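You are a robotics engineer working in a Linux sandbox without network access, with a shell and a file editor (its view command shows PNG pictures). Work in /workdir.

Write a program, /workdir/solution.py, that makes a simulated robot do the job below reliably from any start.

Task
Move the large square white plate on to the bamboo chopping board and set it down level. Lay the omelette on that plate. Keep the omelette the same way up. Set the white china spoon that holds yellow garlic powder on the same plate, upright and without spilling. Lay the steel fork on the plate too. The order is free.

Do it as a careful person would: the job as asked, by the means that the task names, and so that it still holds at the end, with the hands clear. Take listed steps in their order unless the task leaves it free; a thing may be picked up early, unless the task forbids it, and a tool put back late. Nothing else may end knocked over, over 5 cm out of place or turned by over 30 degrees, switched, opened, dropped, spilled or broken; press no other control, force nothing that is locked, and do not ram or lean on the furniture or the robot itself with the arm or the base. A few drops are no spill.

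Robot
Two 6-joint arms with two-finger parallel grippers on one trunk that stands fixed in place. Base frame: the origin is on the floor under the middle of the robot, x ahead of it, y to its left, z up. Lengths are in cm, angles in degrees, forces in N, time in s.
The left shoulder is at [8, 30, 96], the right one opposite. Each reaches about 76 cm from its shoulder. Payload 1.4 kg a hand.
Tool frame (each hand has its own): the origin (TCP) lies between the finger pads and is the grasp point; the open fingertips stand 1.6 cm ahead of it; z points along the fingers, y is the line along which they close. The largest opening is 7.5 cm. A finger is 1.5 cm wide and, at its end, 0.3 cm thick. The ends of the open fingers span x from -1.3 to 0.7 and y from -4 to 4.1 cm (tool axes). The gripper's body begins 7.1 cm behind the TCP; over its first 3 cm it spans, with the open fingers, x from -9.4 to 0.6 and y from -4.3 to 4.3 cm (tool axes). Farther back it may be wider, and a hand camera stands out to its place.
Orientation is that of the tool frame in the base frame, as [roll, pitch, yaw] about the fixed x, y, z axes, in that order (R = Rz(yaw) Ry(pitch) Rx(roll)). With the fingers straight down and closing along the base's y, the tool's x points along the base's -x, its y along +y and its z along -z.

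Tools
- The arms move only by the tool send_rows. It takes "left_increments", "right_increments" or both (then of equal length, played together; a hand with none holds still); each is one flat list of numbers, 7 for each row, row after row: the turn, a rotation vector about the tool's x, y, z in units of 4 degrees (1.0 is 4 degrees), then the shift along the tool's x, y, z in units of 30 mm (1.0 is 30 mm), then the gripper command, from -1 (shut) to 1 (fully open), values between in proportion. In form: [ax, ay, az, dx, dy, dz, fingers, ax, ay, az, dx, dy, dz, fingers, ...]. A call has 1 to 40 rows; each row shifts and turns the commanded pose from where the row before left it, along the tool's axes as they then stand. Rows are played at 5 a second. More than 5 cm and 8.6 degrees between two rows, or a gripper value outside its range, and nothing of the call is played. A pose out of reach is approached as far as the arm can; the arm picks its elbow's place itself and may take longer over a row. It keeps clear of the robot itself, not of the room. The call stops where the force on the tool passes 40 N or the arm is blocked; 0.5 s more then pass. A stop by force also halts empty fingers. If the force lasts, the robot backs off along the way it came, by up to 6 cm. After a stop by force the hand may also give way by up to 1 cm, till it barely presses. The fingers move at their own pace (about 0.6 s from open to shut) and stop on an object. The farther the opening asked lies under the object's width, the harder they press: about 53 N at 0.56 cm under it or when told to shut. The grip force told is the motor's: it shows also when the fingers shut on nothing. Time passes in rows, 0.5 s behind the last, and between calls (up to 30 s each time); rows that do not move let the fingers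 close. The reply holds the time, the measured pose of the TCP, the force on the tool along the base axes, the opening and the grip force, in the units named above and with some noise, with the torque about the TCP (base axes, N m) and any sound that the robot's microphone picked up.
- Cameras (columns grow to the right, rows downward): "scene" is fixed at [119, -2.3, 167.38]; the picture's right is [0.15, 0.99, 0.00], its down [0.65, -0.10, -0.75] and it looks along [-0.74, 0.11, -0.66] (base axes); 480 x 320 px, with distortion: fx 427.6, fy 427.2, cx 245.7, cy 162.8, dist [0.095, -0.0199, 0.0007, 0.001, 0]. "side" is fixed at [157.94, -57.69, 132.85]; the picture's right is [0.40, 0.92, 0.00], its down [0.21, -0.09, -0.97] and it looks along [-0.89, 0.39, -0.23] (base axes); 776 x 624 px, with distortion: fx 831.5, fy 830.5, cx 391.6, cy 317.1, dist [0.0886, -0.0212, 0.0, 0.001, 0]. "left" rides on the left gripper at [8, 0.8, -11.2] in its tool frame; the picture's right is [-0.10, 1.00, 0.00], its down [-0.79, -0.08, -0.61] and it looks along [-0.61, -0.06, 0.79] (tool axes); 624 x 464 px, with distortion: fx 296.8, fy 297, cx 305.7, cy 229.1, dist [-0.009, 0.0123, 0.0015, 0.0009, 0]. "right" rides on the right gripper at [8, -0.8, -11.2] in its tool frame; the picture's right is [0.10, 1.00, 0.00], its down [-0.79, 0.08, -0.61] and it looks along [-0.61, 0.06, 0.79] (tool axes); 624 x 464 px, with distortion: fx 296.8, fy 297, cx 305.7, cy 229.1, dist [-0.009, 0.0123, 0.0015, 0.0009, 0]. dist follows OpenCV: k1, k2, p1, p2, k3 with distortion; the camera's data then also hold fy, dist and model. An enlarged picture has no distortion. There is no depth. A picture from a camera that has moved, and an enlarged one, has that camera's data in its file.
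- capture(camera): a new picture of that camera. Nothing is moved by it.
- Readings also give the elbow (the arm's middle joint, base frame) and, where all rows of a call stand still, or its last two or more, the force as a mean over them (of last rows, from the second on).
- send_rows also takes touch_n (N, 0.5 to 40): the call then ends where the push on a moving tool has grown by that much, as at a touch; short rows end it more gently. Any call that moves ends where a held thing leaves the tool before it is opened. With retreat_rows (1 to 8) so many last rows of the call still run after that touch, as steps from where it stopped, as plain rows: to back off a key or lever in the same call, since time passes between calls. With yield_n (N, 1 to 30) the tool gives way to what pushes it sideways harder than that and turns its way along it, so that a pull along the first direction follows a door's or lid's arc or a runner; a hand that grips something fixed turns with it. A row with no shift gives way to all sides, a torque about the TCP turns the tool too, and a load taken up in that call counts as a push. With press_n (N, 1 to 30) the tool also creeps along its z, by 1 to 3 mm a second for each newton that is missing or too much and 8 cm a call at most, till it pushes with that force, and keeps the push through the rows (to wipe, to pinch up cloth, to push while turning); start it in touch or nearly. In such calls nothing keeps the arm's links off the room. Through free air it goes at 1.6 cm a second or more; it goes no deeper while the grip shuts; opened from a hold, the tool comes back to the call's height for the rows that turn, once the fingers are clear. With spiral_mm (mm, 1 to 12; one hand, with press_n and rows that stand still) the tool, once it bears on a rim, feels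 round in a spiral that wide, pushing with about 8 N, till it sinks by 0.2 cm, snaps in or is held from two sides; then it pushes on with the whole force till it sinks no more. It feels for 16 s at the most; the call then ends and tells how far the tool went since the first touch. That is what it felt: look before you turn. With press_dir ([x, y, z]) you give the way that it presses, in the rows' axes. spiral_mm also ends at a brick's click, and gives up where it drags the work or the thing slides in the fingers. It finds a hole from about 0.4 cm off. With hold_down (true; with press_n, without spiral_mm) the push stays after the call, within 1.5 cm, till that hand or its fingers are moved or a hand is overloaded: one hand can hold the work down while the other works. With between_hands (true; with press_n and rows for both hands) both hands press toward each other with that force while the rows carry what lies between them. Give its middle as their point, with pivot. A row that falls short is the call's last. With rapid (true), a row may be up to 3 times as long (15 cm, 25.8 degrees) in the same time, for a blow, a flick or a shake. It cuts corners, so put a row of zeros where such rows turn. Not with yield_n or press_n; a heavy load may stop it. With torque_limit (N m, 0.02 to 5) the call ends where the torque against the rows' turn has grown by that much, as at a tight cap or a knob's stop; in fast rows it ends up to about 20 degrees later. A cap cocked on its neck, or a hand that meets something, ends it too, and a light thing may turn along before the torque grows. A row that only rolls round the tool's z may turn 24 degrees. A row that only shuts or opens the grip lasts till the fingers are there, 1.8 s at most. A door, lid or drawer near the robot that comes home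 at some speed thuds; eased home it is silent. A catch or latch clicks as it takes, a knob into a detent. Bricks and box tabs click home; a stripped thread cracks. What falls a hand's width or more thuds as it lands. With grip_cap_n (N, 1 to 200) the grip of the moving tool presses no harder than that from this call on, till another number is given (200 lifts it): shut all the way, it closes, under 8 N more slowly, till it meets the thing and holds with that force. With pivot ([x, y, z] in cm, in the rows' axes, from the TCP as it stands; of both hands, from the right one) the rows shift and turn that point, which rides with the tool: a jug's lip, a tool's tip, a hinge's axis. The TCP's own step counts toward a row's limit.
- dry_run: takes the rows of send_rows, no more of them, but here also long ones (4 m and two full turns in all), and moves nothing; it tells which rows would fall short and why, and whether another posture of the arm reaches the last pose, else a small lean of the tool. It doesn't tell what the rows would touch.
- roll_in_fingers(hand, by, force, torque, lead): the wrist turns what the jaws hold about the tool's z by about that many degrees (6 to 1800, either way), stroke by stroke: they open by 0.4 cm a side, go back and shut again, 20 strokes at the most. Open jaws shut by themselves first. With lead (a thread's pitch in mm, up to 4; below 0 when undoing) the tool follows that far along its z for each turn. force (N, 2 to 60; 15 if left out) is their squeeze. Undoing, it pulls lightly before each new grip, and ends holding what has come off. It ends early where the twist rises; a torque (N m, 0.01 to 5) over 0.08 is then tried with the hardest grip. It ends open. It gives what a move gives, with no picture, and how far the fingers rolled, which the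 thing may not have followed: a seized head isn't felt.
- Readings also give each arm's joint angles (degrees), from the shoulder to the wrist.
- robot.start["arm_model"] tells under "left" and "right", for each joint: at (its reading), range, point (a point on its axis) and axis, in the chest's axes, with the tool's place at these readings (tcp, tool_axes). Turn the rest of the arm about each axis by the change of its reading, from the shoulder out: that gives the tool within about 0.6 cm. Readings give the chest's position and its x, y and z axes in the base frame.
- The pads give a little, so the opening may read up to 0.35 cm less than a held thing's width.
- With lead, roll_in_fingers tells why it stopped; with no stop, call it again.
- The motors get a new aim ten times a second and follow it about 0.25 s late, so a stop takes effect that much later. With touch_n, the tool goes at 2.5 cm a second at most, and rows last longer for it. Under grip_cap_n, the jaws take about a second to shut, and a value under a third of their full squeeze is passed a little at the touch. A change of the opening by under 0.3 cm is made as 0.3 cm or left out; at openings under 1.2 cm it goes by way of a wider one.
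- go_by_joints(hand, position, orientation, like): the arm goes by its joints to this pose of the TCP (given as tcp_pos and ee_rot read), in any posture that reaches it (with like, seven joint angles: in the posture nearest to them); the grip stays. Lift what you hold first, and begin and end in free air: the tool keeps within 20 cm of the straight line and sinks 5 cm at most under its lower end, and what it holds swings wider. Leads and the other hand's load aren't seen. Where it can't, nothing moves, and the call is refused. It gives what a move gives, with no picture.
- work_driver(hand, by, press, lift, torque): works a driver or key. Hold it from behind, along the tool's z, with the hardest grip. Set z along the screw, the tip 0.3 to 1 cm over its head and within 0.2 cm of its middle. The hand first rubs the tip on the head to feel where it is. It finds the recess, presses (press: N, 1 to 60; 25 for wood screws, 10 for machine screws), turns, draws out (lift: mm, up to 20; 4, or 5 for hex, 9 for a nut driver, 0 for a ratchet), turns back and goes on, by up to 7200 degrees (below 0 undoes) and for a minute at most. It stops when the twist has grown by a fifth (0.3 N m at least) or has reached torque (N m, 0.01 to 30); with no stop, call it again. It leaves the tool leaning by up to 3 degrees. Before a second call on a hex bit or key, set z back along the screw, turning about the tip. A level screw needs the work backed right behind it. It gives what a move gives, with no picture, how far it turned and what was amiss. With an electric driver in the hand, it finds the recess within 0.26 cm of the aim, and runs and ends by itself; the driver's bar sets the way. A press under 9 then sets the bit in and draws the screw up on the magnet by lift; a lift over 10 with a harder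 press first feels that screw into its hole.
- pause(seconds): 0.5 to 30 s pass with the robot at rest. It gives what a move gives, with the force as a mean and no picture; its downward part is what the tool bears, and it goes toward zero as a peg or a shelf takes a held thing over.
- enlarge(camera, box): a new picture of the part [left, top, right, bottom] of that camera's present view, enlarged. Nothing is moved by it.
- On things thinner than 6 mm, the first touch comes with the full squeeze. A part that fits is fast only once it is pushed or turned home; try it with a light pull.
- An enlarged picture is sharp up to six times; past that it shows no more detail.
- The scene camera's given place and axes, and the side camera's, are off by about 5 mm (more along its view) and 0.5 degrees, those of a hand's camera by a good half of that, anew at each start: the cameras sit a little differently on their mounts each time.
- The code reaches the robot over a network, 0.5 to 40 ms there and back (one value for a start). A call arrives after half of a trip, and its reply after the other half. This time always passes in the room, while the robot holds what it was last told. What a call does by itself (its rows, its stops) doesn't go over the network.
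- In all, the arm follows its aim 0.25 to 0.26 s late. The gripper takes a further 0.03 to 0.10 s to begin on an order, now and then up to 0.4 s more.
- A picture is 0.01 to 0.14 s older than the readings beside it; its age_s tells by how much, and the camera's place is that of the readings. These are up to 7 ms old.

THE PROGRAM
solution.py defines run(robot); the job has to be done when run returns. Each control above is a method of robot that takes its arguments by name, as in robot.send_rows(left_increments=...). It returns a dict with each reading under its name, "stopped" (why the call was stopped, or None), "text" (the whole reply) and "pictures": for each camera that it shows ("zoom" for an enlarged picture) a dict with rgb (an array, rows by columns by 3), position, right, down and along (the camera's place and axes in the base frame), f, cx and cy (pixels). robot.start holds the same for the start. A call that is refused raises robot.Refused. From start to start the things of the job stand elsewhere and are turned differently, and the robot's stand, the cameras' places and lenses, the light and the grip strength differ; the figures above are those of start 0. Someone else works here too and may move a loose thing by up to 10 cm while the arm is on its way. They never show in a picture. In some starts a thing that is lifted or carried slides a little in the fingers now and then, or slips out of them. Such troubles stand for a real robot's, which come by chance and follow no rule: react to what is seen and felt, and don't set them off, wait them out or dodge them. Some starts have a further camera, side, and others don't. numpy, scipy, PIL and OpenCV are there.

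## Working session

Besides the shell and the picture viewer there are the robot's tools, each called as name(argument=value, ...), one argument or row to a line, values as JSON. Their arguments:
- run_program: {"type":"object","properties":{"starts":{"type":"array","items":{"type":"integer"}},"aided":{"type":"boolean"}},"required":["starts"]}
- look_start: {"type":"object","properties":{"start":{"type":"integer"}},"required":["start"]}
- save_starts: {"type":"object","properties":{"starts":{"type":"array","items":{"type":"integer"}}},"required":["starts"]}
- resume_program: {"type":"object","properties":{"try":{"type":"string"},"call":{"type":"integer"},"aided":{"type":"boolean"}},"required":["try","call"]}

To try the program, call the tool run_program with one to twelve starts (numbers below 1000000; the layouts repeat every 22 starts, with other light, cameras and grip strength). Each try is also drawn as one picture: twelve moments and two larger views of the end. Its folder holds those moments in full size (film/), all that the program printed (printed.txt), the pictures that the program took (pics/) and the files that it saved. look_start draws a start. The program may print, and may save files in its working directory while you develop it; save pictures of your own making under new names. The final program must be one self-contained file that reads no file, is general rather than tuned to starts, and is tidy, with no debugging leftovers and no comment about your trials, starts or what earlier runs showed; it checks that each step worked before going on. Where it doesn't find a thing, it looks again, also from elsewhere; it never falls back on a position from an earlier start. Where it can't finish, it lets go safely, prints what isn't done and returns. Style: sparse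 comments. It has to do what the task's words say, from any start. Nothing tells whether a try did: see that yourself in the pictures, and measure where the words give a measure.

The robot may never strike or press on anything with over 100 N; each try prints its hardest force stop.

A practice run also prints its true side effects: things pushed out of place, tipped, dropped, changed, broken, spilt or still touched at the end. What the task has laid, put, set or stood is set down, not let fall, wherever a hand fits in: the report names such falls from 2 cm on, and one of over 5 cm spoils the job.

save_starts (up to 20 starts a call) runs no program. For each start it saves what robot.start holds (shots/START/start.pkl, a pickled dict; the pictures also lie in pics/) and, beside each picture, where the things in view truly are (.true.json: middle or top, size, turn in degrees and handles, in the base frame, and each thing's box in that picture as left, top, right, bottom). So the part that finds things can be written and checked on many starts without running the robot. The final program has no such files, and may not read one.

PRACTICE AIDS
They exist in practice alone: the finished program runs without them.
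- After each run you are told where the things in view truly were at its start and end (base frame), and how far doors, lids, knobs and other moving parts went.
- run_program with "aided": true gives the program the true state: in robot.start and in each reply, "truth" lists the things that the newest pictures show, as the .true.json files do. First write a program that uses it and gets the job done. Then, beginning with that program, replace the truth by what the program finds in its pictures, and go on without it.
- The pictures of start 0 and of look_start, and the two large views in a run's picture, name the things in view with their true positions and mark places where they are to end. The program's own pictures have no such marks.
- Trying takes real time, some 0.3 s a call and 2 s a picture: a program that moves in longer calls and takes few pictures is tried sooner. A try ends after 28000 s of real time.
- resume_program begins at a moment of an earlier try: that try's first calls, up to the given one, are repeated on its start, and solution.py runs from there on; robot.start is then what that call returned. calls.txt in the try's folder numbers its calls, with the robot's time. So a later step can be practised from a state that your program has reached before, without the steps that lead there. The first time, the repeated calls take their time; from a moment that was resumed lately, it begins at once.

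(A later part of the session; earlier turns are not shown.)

```bash
cd /workdir && cat src/d_arm.py src/e_room.py
```

```text
# ---------------------------------------------------------------- one arm

SAG = np.array([0.0, 0.06, -0.06, 0.39, 1.1, 1.1])  # degrees per N m that the motors do not read
GIVE = np.array([0.75, 0.75, 0.75, 5.7, 5.7, 5.7])  # and those that they do read
LINK_WEIGHTS, HAND_MIDDLE = np.array([14.4, 9.6, 4.6, 3.9, 7.4]), [-4.2, 0, -10.5]
SWING_PLAY = 0.14
FRICTION_LAG = np.array([0.17, 0.3, 0.3, 0.25, 0.25, 0.2])
# Joint offsets, shift and tilt of the mount, shift and turn of the camera.
ERROR_MEAN = [0, 0.15, 0.7, 0, 0, 0, 0, 0, -0.3, 0, -1.05, 0, 0, 0, 0, 0, 0]
ERROR_SPREAD = [1, 0.6, 0.8, 3, 3, 3, 1.6, 1.3, 0.6, 0.6, 0.6, 0.3, 0.3, 0.3, 0.3, 0.3, 0.3]
NO_LOAD = 0.0, np.zeros(3)
TIP_MARKS = np.array([[0.62, -3.93, 1.6], [0.62, 3.93, 1.6]])


class Stopped(Trouble):
    """The robot cut a move short."""


class Slipped(Stopped):
    """It did so because it felt the held thing go."""


def eased(count):
    t = np.arange(1, count + 1) / count
    return t - np.sin(2 * np.pi * t) / (4 * np.pi)


def between(start, end, t):
    return Pose(start.p + t * (end.p - start.p), turn(t * turn_of(end.R @ start.R.T)) @ start.R)


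def backed(pose, back, up=0.0):
    return pose.shifted(up * UP - back * pose.R[..., 2])


def apart(a, b):
    return np.linalg.norm(a.p - b.p), np.linalg.norm(turn_of(a.R @ b.R.T))


class Arm:
    """Poses are true ones; joint angles are the motors'."""

    def __init__(self, robot, hand):
        self.robot, self.hand = robot, hand
        self.read(robot.start)
        self.aim, self.bias, self.gap = self.reading, np.zeros(6), FULL_OPENING
        self.mount = self.reading.inverse() @ View(robot.start["pictures"][hand]).given
        self.errors = Fit(ERROR_MEAN, ERROR_SPREAD)
        self.load = NO_LOAD
        self.calibrated = False

    def read(self, reply):
        self.reply = reply
        self.reading = Pose(np.array(reply[self.hand + "_tcp_pos"], float),
                            Rotation.from_euler("xyz", reply[self.hand + "_ee_rot"], degrees=True).as_matrix())
        self.q = joints(self.hand, self.reading)
        self.opening, self.squeeze = reply[self.hand + "_opening"], reply[self.hand + "_grasp_force"]

    def aim_here(self):
        self.aim, self.bias = self.reading, np.zeros(6)

    def torques(self, q, own):
        bones, tool = skeleton(self.hand, q), forward(self.hand, q)
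        swung = rot("z", q[0])
        axes = [UP, swung[:, 1], swung[:, 1], swung[:, 1], (tool.R @ rot("z", -q[5]))[:, 0], tool.R[:, 2]]
        weights = np.r_[own * LINK_WEIGHTS, self.load[0]]
        places = np.vstack([(bones[:-1] + bones[1:]) / 2, bones[-1], tool.carry(np.array([HAND_MIDDLE, self.load[1]]))])
        return np.array([np.cross(weights[first:] @ (places[first:] - bones[pivot]), -UP) @ axis / 100
                         for axis, pivot, first in zip(axes, (0, 0, 1, 2, 3, 3), (0, 0, 1, 2, 4, 4))])

    def sag(self, q):
        return SAG * self.torques(q, 1)

    def droop(self, q):
        return -GIVE * self.torques(q, 0)

    def footing(self, x):
        tilt = turn([x[9], x[10], 0])
        return Pose(MOUNT[self.hand] + x[6:9] - tilt @ MOUNT[self.hand], tilt)

    def bent(self, q):
        play = -SWING_PLAY * np.sign(joints(self.hand, self.aim)[0] - q[0])
        return q + self.sag(q) + [play, 0, 0, 0, 0, 0]

    def tool_at(self, bent, x):
        return self.footing(x) @ forward(self.hand, bent + x[:6])

    def lens(self, x):
        return Pose(self.mount.p + x[11:14], turn(x[14:17]) @ self.mount.R)

    @property
    def pose(self):
        return self.tool_at(self.bent(self.q), self.errors.x)

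    def pose_at(self, q):
        return self.tool_at(q + self.sag(q), self.errors.x)

    def rough_motors(self, poses):
        return joints(self.hand, self.footing(self.errors.x).inverse() @ poses) - self.errors.x[:6]

    def motors(self, pose):
        q = self.rough_motors(pose)
        return q - self.sag(q)

    def room(self, poses):
        """Degrees left to the nearest joint limit."""
        q = self.rough_motors(poses)
        return np.minimum(slack(q), slack(q + self.errors.x[:6]) + 1)

    def bodies(self):
        bones = skeleton(self.hand, self.q)
        cube = box_points(*[(-5, 5)] * 3)
        links = [np.vstack([a + cube, b + cube]) for a, b in zip(bones[:-1], bones[1:])]
        stalk = np.vstack([box_points((-2, 8), (-1.5, 1.5), (-13.5, -11.5))])
        return links + [self.pose.carry(part) for part in hand_parts(self.opening) + [stalk]]

    def look(self):
        view = photo(self.robot, self.hand)
        view.bent = self.bent(joints(self.hand, view.given @ self.mount.inverse()))
        self.place_view(view)
        tool = view.pose @ self.lens(self.errors.x).inverse()
        view.hide([tool.carry(part) for part in hand_parts(self.opening)[:4]], 5 if self.calibrated else 10)
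        return view

    def place_view(self, view):
        view.pose = self.tool_at(view.bent, self.errors.x) @ self.lens(self.errors.x)

    def learn_board(self, view, board):
        return self.errors.add_outline(view, lambda x: (self.tool_at(view.bent, x) @ self.lens(x), board))

    def learn_fingertips(self, views):
        """The open fingers are what stays dark in all the views."""
        view, grey, tips = views[0], np.max([v.grey for v in views], 0), []
        for guess in view.project(TIP_MARKS, self.mount):
            x, y = np.meshgrid(guess[0] + np.arange(-22, 22, 0.25), guess[1] + np.arange(-22, 28, 0.25))
            window = sample(grey, np.dstack([x, y]))
            labels, _ = ndimage.label(window < (np.percentile(window, 3) + np.percentile(window, 70)) / 2)
            finger = labels == np.bincount(labels[-1], labels[-1] > 0).argmax()
            if not labels[-1].any() or finger[0].any():
                return
            top = y[finger].min()
            tips.append([x[finger & (y < top + 2)].mean(), top])
        self.errors.add(lambda x: np.repeat(view.project(TIP_MARKS, self.lens(x)) - tips, 12, 0).ravel())

    def rows(self, aims):
        steps = [a.inverse() @ b for a, b in zip([self.aim] + aims, aims)]
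        fingers = 2 * self.gap / FULL_OPENING - 1
        return {self.hand + "_increments":
                [float(v) for step in steps for v in (*turn_of(step.R) / 4, *step.p / 3, fingers)]}

    def can_follow(self, path):
        aims = [forward(self.hand, path[k]) for k in np.unique(np.linspace(0, len(path) - 1, 30).astype(int))]
        try:
            return "every row is in reach" in self.robot.dry_run(**self.rows(aims))["text"]
        except self.robot.Refused:
            return False

    def play(self, path, rest=1, **options):
        """Sends the motors through these joint angles."""
        aims = [self.aim]
        for q in path:
            start, goal = aims[-1], forward(self.hand, q)
            distance, angle = apart(start, goal)
            count = int(max(distance / 4.5, angle / 8)) + 1
            aims += [between(start, goal, (k + 1) / count) for k in range(count)]
        aims = aims[1:] + aims[-1:] * rest
        while aims:
            now, aims = aims[:40], aims[40:]
            self.read(self.robot.send_rows(**self.rows(now), **options))
            self.aim = now[-1]
            if self.reply["stopped"] or "out of reach" in self.reply["text"]:
                self.aim_here()
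                why = self.reply["stopped"] or "out of reach"
                raise Slipped(why) if "left the tool" in why else Stopped(why)

    def follow(self, path, free=True, **options):
        """Like play, but ahead of the joints' friction and lag, which it learns in free air."""
        path = np.array(path)
        moving = np.clip((path - np.vstack([[self.q] * 3, path])[:len(path)]) / 0.2, -1, 1)
        self.play([q + FRICTION_LAG * m + self.bias + self.droop(q) for q, m in zip(path, moving)], **options)
        if free:
            self.bias = np.clip(self.bias + 0.8 * np.abs(moving[-1]) * (path[-1] - self.q), -4, 4)

    def trace(self, poses, exactly=True, **options):
        path = np.array([self.motors(pose) for pose in poses])
        if exactly and slack(path).min() < min(slack(self.q), 0) - 0.5:
            raise Trouble("the way is out of reach")
        self.follow(path.clip(*JOINT_RANGE.T), **options)

    def glide(self, goal, pace=1.5, **options):
        """Straight to the goal, at about pace cm a row."""
        start = self.pose
        distance, angle = apart(start, goal)
        self.trace([between(start, goal, t) for t in eased(int(max(distance, angle / 2.5) / pace) + 2)], **options)

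    def settle(self, goal, within=0.3, tries=3):
        for _ in range(tries):
            distance, angle = apart(self.pose, goal)
            if distance < within and angle < 8 * within:
                break
            self.follow([self.motors(goal)])

    def lower(self, goal):
        """The last of the way down, gently and far enough."""
        self.glide(backed(goal, 0, 0.7), 0.6)
        self.glide(goal, 0.25, free=False)
        short = self.pose.p[2] - goal.p[2]
        if short > 0.15:
            self.play([joints(self.hand, self.aim.shifted(-min(short, 0.4) * UP))])

    def grip(self, gap, force=None, rest=1):
        """Moves the fingers all the way, even if a soft thing shifts between them."""
        self.gap = float(np.clip(gap, 0, FULL_OPENING))
        for _ in range(3):
            with contextlib.suppress(Slipped):
                return self.play([], rest, **({"grip_cap_n": force} if force else {}))


# ---------------------------------------------------------------- what stands where

AREA = np.array([30.0, -50.0]), np.array([72.0, 65.0])
SUPPORTS = "scale", "board", "plate"


class Room(dict):
    """The things' poses by name."""

    def only(self, *names):
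        return Room({name: pose for name, pose in self.items() if name in names})

    def without(self, *names):
        return self.only(*(set(self) - set(names)))

    def reliefs(self, x, y):
        """For each thing, the distance from its outline and the height of its top."""
        for name, pose in self.items():
            u, v, _ = np.moveaxis(flat_pose(*pose.p, pose.yaw).local(np.stack([x, y, 0 * x], -1)), -1, 0)
            yield SHAPES[name].distance(u, v), plane(pose)(x, y) + SHAPES[name].top(u, v)

    def height(self, x, y, margin=0.0):
        tops = [top * (distance < margin) for distance, top in self.reliefs(x, y)]
        return np.max([level(COUNTER)(x, y)] + tops, 0)

    def grounds(self, name):
        """The heights that the thing may be standing on: it can also lie under the plate's rim."""
        if name not in GRIPS:
            return (level(COUNTER + SCALE_HEIGHT * (name == "plate")),)
        over, under, (x0, y0, _) = self.only("board", "plate").height, self.only("board").height, self["plate"].p
        return over, lambda x, y: np.where(np.hypot(x - x0, y - y0) < PLATE_FOOT + 1, over(x, y), under(x, y))

    def headroom(self, points, margin=0.0):
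        """How far each set of points can sink."""
        return gaps(points, lambda x, y: self.height(x, y, margin)).min(-1)

    def clearance(self, points):
        """How near each set of points comes to a thing."""
        x, y, z = np.moveaxis(points, -1, 0)
        return np.min([level(9.0)(x, y)] + [np.maximum(d, z - top) for d, top in self.reliefs(x, y)], 0).min(-1)

    def bodies(self, *names):
        for name, pose in self.only(*names).items():
            feet = SHAPES[name].feet
            yield pose.carry(np.vstack([feet, np.c_[feet[:, :2] * 1.05, SHAPES[name].top(*feet[:, :2].T) + 0.2]]))

    def is_laid(self, name):
        """Whether the plate stands flat on the board, or a thing lies well on the plate."""
        if name not in self or "plate" not in self:
            return False
        if name == "plate":
            return board_distance(*self["board"].local(self["plate"].p)[:2]) < -PLATE_FOOT - 0.5
        feet = SHAPES[name].feet
        feet = self[name].carry(feet[feet[:, 2] < 0.3])
        return (np.hypot(*self["plate"].local(self[name].p)[:2]) < GRIPS[name].leeway
                and plate_distance(*self["plate"].local(feet).T[:2]).max() < 0)

    def with_plate_at(self, place):
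        """The room once the plate has been moved, with all that lies on it."""
        move = place @ self["plate"].inverse()
        return Room(self, plate=place, **{name: move @ self[name] for name in GRIPS if self.is_laid(name)})

    def way_across(self, points, start, end, height, pace):
        """Level poses that keep the points that high over everything between two places."""
        swing = wrap(end.yaw - start.yaw)
        length = max(np.linalg.norm(end.p - start.p), abs(swing) / 4, 1.0)
        t = np.r_[0, eased(int(1.5 * length / pace) + 2)]
        x, y, _ = (start.p + t[:, None] * (end.p - start.p)).T
        need = height - self.headroom(flat_pose(x, y, 0, start.yaw + t * swing).carry(points), 2.5)
        z = (need - 0.8 * length * np.abs(t[:, None] - t)).max(1)
        return flat_pose(x, y, z, start.yaw + t * swing)


# ---------------------------------------------------------------- choosing holds and places

# Where along it and how askew a thing may be taken, its height and width there, how much deeper to go after a miss,
# the fingers' opening before and on it, their force, how far its ends droop, its place on the plate, and how far
# from the middle it may end.
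Grip = namedtuple("Grip", "stations skews height width deeper opening shut force droop slot leeway")
GRIPS = {"omelette": Grip((-1.2, 0, 1.2), range(-20, 21, 10), 1.2, 5.7, 0.4, 7.5, 3.9, 6, 2.6, (0, -4.5), 7.5),
         "fork": Grip((-6.5, -4.5, -3, -1.5, -0.5, 1, 2.5), (-10, 0, 10), 0.95, 0.8, 0.15, 3.0, 0, 30, 0, (0, 0.5), 9),
         "spoon": Grip((0,), range(-40, 41, 10), 1.3, 4.1, 0.1, 6.0, 0, 15, 0, (0.5, 4.5), 6.5)}
PINCH = np.array([-0.05, 0.0, 0.7])
TIP_GAP, RELEASE = 0.2, 0.9
RIM_OPENING, RIM_PINCH, RIM_DEPTH = 1.7, np.array([-0.9, 0.0, 0.0]), 1.4
RIM_GAPE, RIM_RISE = 3.0, 0.3  # while sliding on; the rise keeps the lower finger off the scale
PLATE_WEIGHT, PLATE_LIFT = 5.5, 1.9
FINGERTIPS, SLIDING_PRESS = np.array([0.0, 0.0, 1.6]), 11.0

# The hold is the tool's pose in the thing's frame, the place the thing's pose at the end.
Plan = namedtuple("Plan", "merit arm opening hold place")


def hover(pose):
    return backed(pose, 3.0, 3.0)


def hand_points(opening):
    return np.vstack(hand_parts(opening))


def enough(value, least, plenty):
    """Nought when there is plenty, -1 at the least that will do, and hopeless below it."""
    return np.where(value < least, -np.inf, -(np.maximum(plenty - value, 0) / (plenty - least)) ** 2)


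def ease_of_reach(arm, *stacks):
    return enough(np.min([arm.room(poses) for poses in stacks], 0), 2.5, 14)


def board_views(room, arm):
    """Hand poses that show the board well, each as unlike the others as can be."""
    board = room["board"]
    x, y, z, heading, lean, roll = np.hstack([
        combinations(np.arange(24, 53, 4), board.p[1] + np.arange(-30, 31, 6), (101, 104, 108),
                     np.arange(-100, 101, 20), *manner)
        for manner in (((0, 15, 30), (0,)), ((60, 75), (-90, 90)))])
    poses = Pose(np.c_[x, y, z], tool_axes(heading, lean) @ rot("z", roll))
    poses = poses.pick(arm.room(poses) > 12)
    hand = poses.carry(np.vstack([PALM[::3], CAMERA[::3]]))
    poses = poses.pick((hand[..., 2].min(1) > COUNTER + 10) & (hand[..., 0].min(1) > 17))
    eyes = poses @ arm.mount
    edge = BOARD_OUTLINE[0][::4]
    marks = board.carry(np.c_[edge, np.full(len(edge), 0.5)])
    seen = eyes.inverse().carry(marks)
    u, v = np.moveaxis(seen[..., :2] / np.maximum(seen[..., 2:], 0.1), -1, 0)
    rays = eyes.p[:, None] - marks
    worth = ((np.abs(u) < 0.92) & (v > -0.66) & (v < 0.2) & ((v < -0.1) | (np.abs(np.abs(u) - 0.45) > 0.2))
             & clear_of_plate(room.get("plate"), marks, eyes.p[:, None], 1.5)
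             & (rays[..., 2] > 0.25 * np.linalg.norm(rays, axis=2))).mean(1)
    good = worth > 0.75 * worth.max()
    poses, worth = poses.pick(good), worth[good]
    q = arm.rough_motors(poses) * [1.5, 1, 1, 1, 1, 0.5]
    chosen = [worth.argmax()]
    while True:
        yield poses.pick(chosen[-1])
        chosen.append((np.linalg.norm(q[:, None] - q[chosen], axis=2).min(1) * worth).argmax())


def rim_holds():
    side, aside, slant, flip = combinations((0, 90, 180, 270), (-12, 0, 12), range(-45, 46, 15), (-1, 1))
    out = rot("z", side + aside)[..., 0]
    radii = np.arange(10, 15, 0.02)
    edge = radii[np.abs(plate_distance(*(out[:, :2].T[..., None] * radii))).argmin(1)]
    x, y, _ = (out * (edge - RIM_DEPTH)[:, None]).T

    def middle(x, y):
        return (plate_top(x, y) + plate_bottom(x, y)) / 2

    normal = np.c_[middle(x - 0.5, y) - middle(x + 0.5, y), middle(x, y - 0.5) - middle(x, y + 0.5), 0 * x + 1]
    normal /= np.linalg.norm(normal, axis=1, keepdims=True)
    across = np.cross(out, normal)
    across /= np.linalg.norm(across, axis=1, keepdims=True)
    R = np.stack([across, normal, np.cross(across, normal)], -1)
    R = np.where((R[..., 2] * out).sum(1)[:, None, None] > 0, R @ rot("y", 180), R)
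    R = R @ rot("y", slant) @ rot("z", 90 - 90 * flip)
    return Pose(np.c_[x, y, middle(x, y)] - R @ RIM_PINCH, R), -0.5 * (slant / 45) ** 2 - 0.1 * np.abs(aside) / 12


def plate_plans(room, arm):
    """Ways to pinch the plate's rim and set it on the board, the best first."""
    def merit(tools, room):
        parts = [backed(tools, back).carry(part) for back in (0, 2, 4.5) for part in hand_parts(RIM_OPENING)]
        fingers = np.min([room.without("plate").headroom(p, 0.5) for k, p in enumerate(parts) if k % 5 < 2], 0)
        body = np.min([room.headroom(p, 1.0) for k, p in enumerate(parts) if k % 5 >= 2], 0)
        return (enough(fingers, 0.1, 0.7) + enough(body, 0.5, 1.5)
                + ease_of_reach(arm, tools, backed(tools, 4.5), backed(tools, 0, 3), backed(tools, 4.5, 6)))

    plate, board = room["plate"], room["board"]
    away = (plate.p - board.p) * [1, 1, 0]
    middle = board.p + 1.2 * away / np.linalg.norm(away) + BOARD_HEIGHT * UP
    holds, taking = rim_holds()
    taking = taking + merit(plate @ holds, room)
    holds, taking = holds.pick(np.isfinite(taking)), taking[np.isfinite(taking)]
    plans = []
    for swing in range(-45, 46, 15) if len(taking) else ():
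        place = flat_pose(*middle, plate.yaw + swing)
        total = taking + merit(place @ holds, room.with_plate_at(place)) - 0.3 * abs(swing) / 45
        plans += [Plan(total[k], arm, RIM_OPENING, holds.pick(k), place) for k in np.flatnonzero(np.isfinite(total))]
    return sorted(plans, key=lambda plan: -plan.merit)


def sliding_plan(room, arm):
    """Where the shut fingers can catch the wall of the plate's well, to draw it to the board's middle."""
    plate, board = room["plate"], room["board"]
    if board_distance(*board.local(plate.p)[:2]) > 1.0:
        return None
    way = (board.p - plate.p) * [1, 1, 0]
    aside, radius, heading, lean = combinations(range(-50, 51, 10), (6, 7), range(-70, 31, 20), (15, 30, 45))
    spots, R = plate.p + rot("z", aside) @ way * (radius / np.linalg.norm(way))[:, None], tool_axes(heading, lean)
    shut, opened = (np.vstack(finger_points(gap)) for gap in (0, RIM_OPENING))
    tools = Pose(spots - R @ FINGERTIPS, R)
    tools = tools.shifted(-room.only("plate").headroom(tools.carry(shut))[:, None] * UP)
    ends = tools.shifted(way)
    merit = (ease_of_reach(arm, tools, ends, hover(tools), hover(ends), backed(ends, 4.5, 6))
             + 2 * enough(room.without(*SUPPORTS).clearance(tools.carry(opened)), 0.4, 1.5)
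             + enough(room.clearance(tools.carry(np.vstack([PALM, MOTOR, CAMERA]))), 1.0, 2.5)
             - (aside / 40) ** 2 - 0.3 * (radius - 6) - 0.3 * lean / 45)
    if np.isinf(merit.max()):
        return None
    return Plan(merit.max(), arm, 0, plate.inverse() @ tools.pick(merit.argmax()), plate.shifted(way))


def top_holds(room, arm, name, opening):
    """The best ways to take a thing from above, as plans without a place."""
    grip, shape, thing = GRIPS[name], SHAPES[name], room[name]
    station, skew, flip, lean, bank = combinations(grip.stations, grip.skews, (0, 180), range(0, 46, 5),
                                                   (-26, -16, -8, 0, 8, 16, 26))
    R = tool_axes(skew + flip, lean, bank)
    tools = thing @ Pose(np.c_[station, 0 * skew, 0 * skew] - R @ PINCH, R)
    ground = room.only(*SUPPORTS) if thing.p[2] > COUNTER + 0.1 else Room()
    fingers = np.vstack(finger_points(opening))
    rise = np.maximum(TIP_GAP - ground.headroom(tools.carry(fingers), 0.2),
                      -0.6 - thing.local(tools.carry(fingers))[..., 2].min(1))
    tools = tools.shifted(rise[:, None] * UP)
    tips = np.max([thing.local(tools.carry(f))[..., 2].min(1) for f in finger_points(grip.width)], 0)
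    merit = (ease_of_reach(arm, tools, hover(tools), backed(tools, 0, 3 + grip.droop))
             + 1.5 * enough(np.minimum(shape.top(station, 0 * station), grip.height) - tips, 0.15, 0.8)
             - 0.8 * (skew / max(grip.skews)) ** 2 - 0.3 * (lean / 45) ** 2 - 0.02 * np.abs(bank)
             - 4 * (station / shape.size) ** 2 - 0.6 * (grip.opening - opening))
    tools, merit = tools.pick(np.isfinite(merit)), merit[np.isfinite(merit)]
    merit = (merit + 3 * enough(room.without(name, *ground).clearance(tools.carry(fingers)), -0.25, 0.8)
             + 2 * enough(room.clearance(tools.carry(np.vstack([PALM, MOTOR, CAMERA]))), 0.5, 1.3))
    return [Plan(merit[k], arm, opening, thing.inverse() @ tools.pick(k), None)
            for k in np.argsort(-merit)[:30] if np.isfinite(merit[k])]


def best_place(room, arm, name, hold):
    """Where on the plate the thing goes best, held like this: side by side, pointing away from the arm."""
    grip, shape, plate = GRIPS[name], SHAPES[name], room["plate"]
    bearing = np.degrees(np.arctan2(*(plate.p - MOUNT["left"])[1::-1]))
    across = np.arange(-grip.leeway + 1, grip.leeway - 0.9, 0.5)
    ahead, aside, swing = combinations((-1, 0, 1), across, range(-30, 31, 10))
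    flip, forth = (180, -grip.slot[0]) if hold.R[0, 0] > 0 else (0, grip.slot[0])
    places = flat_pose(*plate.p, bearing) @ flat_pose(ahead + forth, aside, 0, swing + flip)
    dish, others = room.only("plate"), room.without(name, *SUPPORTS)
    places = places.shifted(-dish.headroom(places.carry(shape.feet))[:, None] * UP)
    fingers = hold.carry(np.vstack(finger_points(grip.width + RELEASE)))
    body = hold.carry(np.vstack([PALM, MOTOR, CAMERA]))
    drop = np.maximum(0.05 - dish.headroom(places.carry(fingers)), 0)
    places = places.shifted(drop[:, None] * UP)
    tools, feet = places @ hold, places.carry(shape.feet)
    overhang = plate_distance(*np.moveaxis(plate.local(feet), -1, 0)[:2]).max(1)
    merit = (ease_of_reach(arm, tools, hover(tools), backed(tools, 0, 3.5 + grip.droop)) + enough(-drop, -1.0, 0)
             + 1.5 * enough(others.clearance(places.carry(fingers)), 0.0, 0.6)
             + 1.5 * enough(others.clearance(feet * [1, 1, 0]), 0.15, 1.0)
             + enough(room.without(name).clearance(places.carry(body)), 0.4, 1.2) + enough(-overhang, -1.5, 0.3)
             - 0.1 * np.abs(ahead) - 0.4 * np.abs(aside - grip.slot[1]) - 0.8 * (swing / 30) ** 2)
    return merit.max(), places.pick(merit.argmax())


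def laying_plan(room, arm, name):
    grip, best = GRIPS[name], None
    plans = top_holds(room, arm, name, grip.opening) + top_holds(room, arm, name, grip.width + RELEASE)
    for plan in sorted(plans, key=lambda plan: -plan.merit):
        if best and plan.merit < best.merit:
            break
        more, place = best_place(room, arm, name, plan.hold)
        if np.isfinite(more) and (best is None or plan.merit + more > best.merit):
            best = plan._replace(merit=plan.merit + more, place=place)
    return best
```

```bash
cd /workdir && cat src/f_job.py
```

```text
# ---------------------------------------------------------------- the job

STEPS = {"plate": "the plate is not on the board", "omelette": "the omelette is not on the plate",
         "fork": "the fork is not on the plate", "spoon": "the garlic spoon is not on the plate"}
TRIES = 18
PARKED = {"left": Pose(np.array([21.0, 35, 105]), tool_axes(18, 20)),
          "right": Pose(np.array([19.0, -44, 105]), tool_axes(-38, 20))}


class Lost(Trouble):
    """A thing is not where it was taken to be."""


class Job:
    def __init__(self, robot):
        self.robot = robot
        self.arms = {hand: Arm(robot, hand) for hand in MOUNT}
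        self.left = self.arms["left"]
        self.scene = View(robot.start["pictures"]["scene"])
        self.room = Room()
        self.at_work = self.hold = None
        self.dropped, self.misses, self.searches, self.slides = set(), Counter(), 0, 0

    # ------------------------------------------------------------ getting about

    def travel(self, arm, goal, pace=4.0):
        """By the joints, in an arc that clears everything."""
        start, end = arm.q, arm.motors(goal)
        points = hand_points(arm.gap)
        for lift in range(0, 41, 5):
            def way(t):
                return start + t * (end - start) - [0, lift * np.sin(np.pi * t), 0, 0, 0, 0]

            poses = [arm.pose_at(way(t)) for t in np.linspace(0, 1, 21)]
            swept = np.array([pose.carry(points) for pose in poses])
            over = np.minimum(self.room.headroom(swept, 1.5), swept[..., 2].min(1) - COUNTER - 3)
            steps = np.array([apart(a, b) for a, b in zip(poses, poses[1:])]).max(0) * 20
            path = [way(t) for t in eased(int(1.4 * max(steps[0], steps[1] / 1.8) / pace) + 2)]
            if over.min() >= min(over[0], over[-1], 2.5) - 0.3 and arm.can_follow(path):
                return arm.follow(path)
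        raise Trouble(f"the {arm.hand} arm has no free way")

    def park(self, arm):
        goal = PARKED[arm.hand]
        if arm.pose.p[2] < COUNTER:
            arm.glide(Pose(np.r_[arm.pose.p[:2] - [3, 0], COUNTER + 10], arm.pose.R), 2.5)
        if apart(arm.pose, goal)[0] > 2:
            self.travel(arm, goal)
        if np.greater(apart(arm.aim, arm.reading), (0.8, 2.0)).any():  # a stop has left the aim out of step
            arm.aim_here()

    # ------------------------------------------------------------ looking

    def zoom(self, low, high):
        """An enlarged scene picture of that part of the counter."""
        corners = self.scene.project(box_points(*zip(low, high), (COUNTER, COUNTER + 5)))
        size = np.array(self.scene.free.shape[::-1])
        box = np.r_[corners.min(0).clip(0, size - 40), corners.max(0).clip(40, size)]
        view = photo(self.robot, "scene", box)
        view.pose, view.plate = self.scene.pose, self.room.get("plate")
        for arm in self.arms.values():
            view.hide(arm.bodies())
        return view

    def hand_view(self):
        view = self.left.look()
        view.plate = self.room.get("plate")
        return view

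    def around(self, name, reach):
        return self.room[name].p[:2] - reach, self.room[name].p[:2] + reach

    def zoom_on(self, name, spare=4.0):
        return self.zoom(*self.around(name, SHAPES[name].size + spare))

    def overview(self, x, y):
        """What the left hand sees of that spot from high up."""
        arm = self.left
        heading = np.degrees(np.arctan2(*((x, y) - MOUNT["left"][:2])[::-1]))
        back, lean = combinations(range(2, 36, 2), range(0, 41, 5))
        poses = Pose([x, y, COUNTER + 15] - back[:, None] * rot("z", heading)[:, 0], tool_axes(heading, lean))
        seen = (poses @ arm.mount).inverse().carry(np.array([[x, y, COUNTER + 2]]))[:, 0]
        merit = enough(arm.room(poses), 4, 10) - 5 * np.abs(seen[:, 1] / seen[:, 2] + 0.33) - 0.02 * lean
        if arm.gap < FULL_OPENING:
            arm.grip(FULL_OPENING)
        self.travel(arm, poses.pick(merit.argmax()))
        return self.hand_view()

    def locate(self, name, views, area, least=0.02):
        """Finds the thing anew, and tells how far it has moved and turned."""
        shape, before = SHAPES[name], self.room.get(name)
        pose, evidence = find(shape, views, self.room.grounds(name), *area, before)
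        if evidence < least:
            raise Lost(f"the {name} is not to be seen")
        before = before or pose
        self.room[name] = pose.turned_like(before, shape.period)
        return np.hypot(*(pose.p - before.p)[:2]), abs(wrap(pose.yaw - before.yaw, shape.period))

    def plate_has_moved(self, views, within):
        """If it is seen elsewhere, notes where it and its load are now."""
        before = self.room["plate"]
        pose, evidence = find(PLATE, views, self.room.grounds("plate"), *self.around("plate", 11), before)
        pose = pose.turned_like(before, PLATE.period)
        if evidence < 0.1 or np.less(apart(before, pose), (within, 7 * within)).all():
            return False
        self.room = self.room.with_plate_at(pose)
        return True

    def board_view(self, spare):
        view = self.zoom_on("board", spare)
        view.hide(self.room.bodies("plate"))
        return view

    def board_is_there(self):
        return refine(BOARD, [self.board_view(2)], level(COUNTER), self.room["board"], 0)[1] > -0.01

    def survey(self):
        """Finds the board and, if it shows, the plate, and sets the scene camera right by the board."""
        for arm in self.arms.values():
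            self.park(arm)
        self.room.clear()
        whole = self.zoom(*AREA)
        self.locate("board", [whole], AREA)
        with contextlib.suppress(Lost):
            self.locate("plate", [whole], AREA)
        view, board = self.board_view(0), self.room["board"]

        def poses(x):
            return Pose(view.given.p + x[:3], turn(x[3:6]) @ view.given.R), flat_pose(x[6], x[7], COUNTER, x[8])

        fit = Fit([0] * 6 + [*board.p[:2], board.yaw], [0.5] * 3 + [0.4] * 3 + [0.6, 0.6, 2])
        if fit.add_outline(view, poses):
            self.scene.pose, self.room["board"] = poses(fit.x)

    def calibrate(self, arm):
        arm.errors, views = Fit(ERROR_MEAN, ERROR_SPREAD), []
        arm.grip(FULL_OPENING)
        for goal in itertools.islice(board_views(self.room, arm), 14):
            try:
                self.travel(arm, goal)
            except Trouble:
                continue
            view = arm.look()
            view.hide(self.room.bodies("plate"), 8 if views else 25)
            if arm.learn_board(view, self.room["board"]):
                views.append(view)
            if len(views) == 6:
                break
        if len(views) < 4 or not self.board_is_there():
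            raise Lost(f"the {arm.hand} hand's camera does not find the board")
        arm.learn_fingertips(views)
        arm.calibrated = True

    def seek(self, names):
        """Searches the whole counter; for what is not plain to see, also with the hand from changing places."""
        (x0, y0), (x1, y1) = AREA
        wide, close = [self.zoom((x0, y - 21), (x1, y + 21)) for y in np.linspace(y0 + 19, y1 - 19, 3)], []
        for least in (0.12, 0.03):
            for view in wide + close if "plate" not in names else ():
                view.hide(self.room.bodies("scale"))
            for name in set(names) - set(self.room):
                with contextlib.suppress(Lost):
                    self.locate(name, wide + close, AREA, least / 2)
                    area, view = self.around(name, 5), self.zoom_on(name)
                    del self.room[name]
                    self.locate(name, [view] + close, area, least)
            if close or set(names) <= set(self.room):
                return
            self.searches += 1
            x, y = self.room["board"].p[:2] + [(3, 6), (-6, 0), (-2, -5)][self.searches % 3]
            close = [self.overview(x, y + aside) for aside in ((-25, -5) if "plate" in names else (0, 15, 32))]
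            self.park(self.left)

    def refresh(self, names):
        for name in set(names) & set(self.room):
            try:
                self.locate(name, [self.zoom_on(name)], self.around(name, 5), 0.1)
            except Lost:
                del self.room[name]
        if not set(names) <= set(self.room):
            self.seek(names)

    def look_round(self):
        """Finds everything afresh, with the arms out of the way."""
        for arm in self.arms.values():
            self.park(arm)
        self.refresh(["plate"])
        if "plate" not in self.room:
            raise Lost("the plate is not to be found")
        self.room.setdefault("scale", flat_pose(*self.room["plate"].p[:2], COUNTER, 0))
        if not self.board_is_there():
            self.locate("board", [self.board_view(11)], self.around("board", 12))
        self.refresh(GRIPS)

    # ------------------------------------------------------------ taking hold and letting go

    def is_holding(self):
        arm, name = self.at_work
        if name == "plate":
            return arm.gap == 0 and 0.12 < arm.opening < 1.2
        grip = GRIPS[name]
        if not grip.shut:
            return arm.gap == 0 and -0.75 < arm.opening - grip.width < 1.3
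        while arm.squeeze < 1.2 and grip.shut - 1.1 < arm.gap <= grip.shut:
            arm.grip(arm.gap - 0.4, rest=3)
        return arm.squeeze > 0.4

    def check_hold(self):
        if not self.is_holding():
            raise Lost(f"the {self.at_work[1]} is not in the fingers")

    def let_go(self):
        """Ends a step that went wrong: sets down what is still held, and gets the hand clear."""
        arm, name = self.at_work
        hold, self.hold = self.hold, None
        self.misses[name] += 1
        if hold:
            arm.grip(arm.gap, rest=5)
            if self.is_holding():
                sink = self.room.without(name).headroom((arm.pose @ hold.inverse()).carry(SHAPES[name].feet))
                arm.glide(backed(arm.pose, 0, -sink), 0.4, exactly=False, free=False)
            elif name in ("omelette", "fork"):
                self.dropped.add(name)
        self.release()

    def release(self):
        arm, name = self.at_work
        self.hold = None
        if arm.load is not NO_LOAD:
            goal = arm.pose
            arm.load, arm.bias = NO_LOAD, np.zeros(6)
            arm.trace([goal], exactly=False, free=False)
        start = arm.pose
        if name == "plate":
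            arm.grip(max(arm.gap, RIM_OPENING), rest=3)
            arm.glide(backed(arm.pose, 4.5), 0.8, exactly=False, free=False)
            clear = backed(start, 4.5, 6)
        else:
            arm.grip(max(arm.gap, arm.opening + RELEASE * (arm.squeeze > 2), GRIPS[name].width + RELEASE), rest=4)
            arm.glide(backed(arm.pose, 0, 2.6), 0.7, exactly=False, free=False)
            clear = hover(start)
        self.at_work = None
        arm.glide(clear, exactly=False)

    # ------------------------------------------------------------ the plate

    def plate_plan(self):
        for arm in self.arms.values():
            for plan in plate_plans(self.room, arm)[:6]:
                take, put = self.room["plate"] @ plan.hold, plan.place @ plan.hold
                stops = [backed(take, 4.5, 6), backed(take, 4.5), take, put, backed(put, 4.5), backed(put, 4.5, 6)]
                ends = [arm.q] + [arm.motors(pose) for pose in stops]
                if arm.can_follow(np.vstack([np.linspace(a, b, 6) for a, b in zip(ends, ends[1:])])):
                    return plan
        return None

    def check_plate(self):
        if self.plate_has_moved([self.zoom_on("plate")], 0.8):
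            raise Lost("the plate has been moved")

    def take_plate(self, arm, hold):
        take = self.room["plate"] @ hold
        arm.grip(RIM_GAPE)
        self.travel(arm, backed(take, 4.5, 6))
        self.check_plate()
        arm.glide(backed(take, 4.5, -RIM_RISE))
        arm.settle(backed(take, 4.5, -RIM_RISE))
        self.at_work = arm, "plate"
        arm.glide(backed(take, 0, RIM_RISE), 0.8)
        arm.gap = RIM_OPENING
        arm.glide(take, 0.3, free=False)
        self.check_plate()
        arm.grip(0, 200, rest=4)
        self.check_hold()
        self.hold = self.room["plate"].inverse() @ arm.pose

    def carry_plate(self, arm, place):
        start, end = arm.pose @ self.hold.inverse(), place.shifted(PLATE_LIFT * UP)
        arm.trace([between(start, end, t) @ self.hold for t in eased(int(apart(start, end)[0]) + 3)])
        arm.settle(end @ self.hold, 0.4)
        self.check_hold()
        self.room = self.room.with_plate_at(end)

    def move_plate(self, plan):
        arm, place = plan.arm, plan.place
        if not arm.calibrated:
            return self.calibrate(arm)
        self.take_plate(arm, plan.hold)
        origin, lifted = self.room["plate"], backed(arm.pose, 0, PLATE_LIFT)
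        arm.load = PLATE_WEIGHT, self.hold.inverse().p
        arm.glide(lifted, 0.4)
        arm.settle(lifted)
        self.carry_plate(arm, place)
        if not self.board_is_there():
            place = origin
            self.carry_plate(arm, place)
        arm.glide(place @ self.hold, 0.4, free=False)
        self.room = self.room.with_plate_at(place)
        self.release()

    def slide_plate(self, plan):
        arm, touch, goal = plan.arm, self.room["plate"] @ plan.hold, plan.place @ plan.hold
        arm.grip(plan.opening)
        self.travel(arm, hover(touch))
        self.check_plate()
        self.slides += 1
        self.at_work = arm, "plate"
        arm.lower(touch)
        arm.load = -SLIDING_PRESS, FINGERTIPS
        arm.trace([touch] * 3, free=False)
        arm.glide(goal, 0.4, free=False)
        arm.settle(goal, 0.8, tries=2)
        self.room = self.room.with_plate_at(plan.place)
        self.release()

    def see_to_plate(self):
        """Slides it if it is on the board already, or else lifts it; tells whether either could be tried."""
        if self.slides < 4 and (plan := sliding_plan(self.room, self.left)):
            self.slide_plate(plan)
        elif plan := self.plate_plan():
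            self.move_plate(plan)
        return plan is not None

    # ------------------------------------------------------------ the things

    def close_in(self, name):
        """Brings the hand over the thing, until a fresh look agrees with the plan."""
        arm = self.left
        if arm.gap < FULL_OPENING:
            arm.grip(FULL_OPENING)
        for _ in range(5):
            plan = laying_plan(self.room, arm, name)
            if plan is None:
                raise Trouble(f"there is no safe way to take the {name}")
            self.travel(arm, hover(self.room[name] @ plan.hold))
            views = [self.hand_view(), self.zoom(*self.around(name, 20))]
            moves = [self.locate(name, views, self.around(name, 12))]
            for other in set(GRIPS) & set(self.room) - {name}:
                if apart(self.room[other], self.room[name])[0] < 18 and not self.room.is_laid(other):
                    with contextlib.suppress(Lost):
                        moves.append((self.locate(other, views, self.around(other, 11), 0.2)[0] / 2, 0))
            if (np.array(moves) < (1.2, 10)).all():
                return plan
        raise Lost(f"the {name} does not stay in place")

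    def look_at_hold(self, views):
        """Notes how the thing now sits in the fingers."""
        arm, name = self.at_work
        self.check_hold()
        thing = arm.pose @ self.hold.inverse()
        seen, evidence = find(SHAPES[name], views, [level(thing.p[2])], thing.p[:2] - 3, thing.p[:2] + 3, thing)
        swing = wrap(seen.yaw - thing.yaw, SHAPES[name].period)
        if evidence > 0.12 and abs(swing) < 50 and not GRIPS[name].droop:
            self.hold = Pose(seen.p, rot("z", swing) @ thing.R).inverse() @ arm.pose

    def aim(self, name, hold):
        """The hand's pose on the thing; it keeps its present turn if the joints allow no other."""
        arm, thing = self.left, self.room[name]
        if arm.room(thing @ hold) < 2.5:
            thing = Pose(thing.p, arm.pose.R @ hold.R.T)
        return thing @ hold

    def pick_up(self, name):
        arm, grip = self.left, GRIPS[name]
        plan = self.close_in(name)
        arm.grip(plan.opening)
        arm.glide(backed(self.aim(name, plan.hold), 0, 2.8))
        self.at_work = arm, name
        views = [self.hand_view(), self.zoom_on(name)]
        if np.greater(self.locate(name, views, self.around(name, 12)), (1.5, 12)).any():
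            raise Lost(f"the {name} has been moved")
        close, evidence = refine(SHAPES[name], views[:1], plane(self.room[name]), self.room[name])
        if evidence > 0.15:
            self.room[name] = close
        self.dropped.discard(name)
        arm.lower(backed(self.aim(name, plan.hold), 0, -grip.deeper * min(self.misses[name], 2)))
        arm.grip(grip.shut, grip.force, rest=7)
        self.check_hold()
        self.hold = self.room[name].inverse() @ arm.pose
        self.look_at_hold([self.hand_view(), self.zoom_on(name)])
        del self.room[name]
        return plan.place

    def carry(self, place):
        """Takes what is held to over that place, no higher than need be."""
        arm, name = self.at_work
        shape, thing = SHAPES[name], arm.pose @ self.hold.inverse()
        feet = shape.feet - GRIPS[name].droop * (0.3 + 0.7 * np.abs(shape.feet[:, :1]) / shape.size) * UP
        way = self.room.way_across(np.vstack([feet, self.hold.carry(hand_points(arm.opening))]),
                                   flat_pose(*thing.p, thing.yaw), place, 1.2, 1.2)
        arm.glide(way.pick(0) @ self.hold, 0.7)
        if (arm.pose @ self.hold.inverse()).p[2] < way.p[0, 2] - 0.4:
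            arm.settle(way.pick(0) @ self.hold, tries=1)
        self.check_hold()
        arm.trace([way.pick(k) @ self.hold for k in range(1, len(way.p))])

    def lay(self, name):
        arm, place = self.left, self.pick_up(name)

        def best(otherwise):
            merit, place = best_place(self.room, arm, name, self.hold)
            return place if np.isfinite(merit) else otherwise

        for _ in range(2):
            place = best(place)
            self.carry(place)
            views = [self.hand_view(), self.zoom_on("plate", 8)]
            if not self.plate_has_moved(views, 1.5):
                break
        else:
            raise Lost("the plate does not stay in place")
        self.look_at_hold(views)
        height = (arm.pose @ self.hold.inverse()).p[2] - place.p[2]
        arm.glide(backed(place @ self.hold, 0, height), 0.7)
        arm.lower(place @ self.hold)
        self.room[name] = place
        self.release()

    # ------------------------------------------------------------ all in turn

    def undone(self):
        return [name for name in STEPS if not self.room.is_laid(name)]

    def next_thing(self):
        """The first that is easy to take, or else the easiest; also what has fallen on to the plate."""
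        merits, undone = {}, self.undone()
        for name in (set(undone) | self.dropped) & set(self.room) & set(GRIPS):
            plan = laying_plan(self.room, self.left, name)
            if plan and (name in undone or plan.merit > -3 and self.misses[name] < 3):
                merits[name] = -(self.misses[name] // 3), min(plan.merit + 3, 0)
        if undone and not merits:
            raise Lost(f"the {undone[0]} is not to be found, or cannot be taken")
        return max((name for name in GRIPS if name in merits), key=merits.get, default=None)

    def step(self):
        """Looks, does the next thing that is needed, and tells whether nothing was."""
        if self.at_work:
            self.let_go()
        if not self.left.calibrated:
            self.survey()
            self.calibrate(self.left)
        self.look_round()
        if "plate" in self.undone() and self.see_to_plate():
            return False
        name = self.next_thing()
        if name:
            self.lay(name)
        return name is None


def run(robot):
    job, trouble = Job(robot), "out of tries"
    for _ in range(TRIES):
        try:
            if job.step():
                return
        except (Trouble, robot.Refused) as error:
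            trouble = error
    with contextlib.suppress(Trouble, robot.Refused):
        if job.at_work:
            job.let_go()
        for arm in job.arms.values():
            job.park(arm)
    print("Not done:", "; ".join(STEPS[name] for name in job.undone()), f"({trouble})")
```

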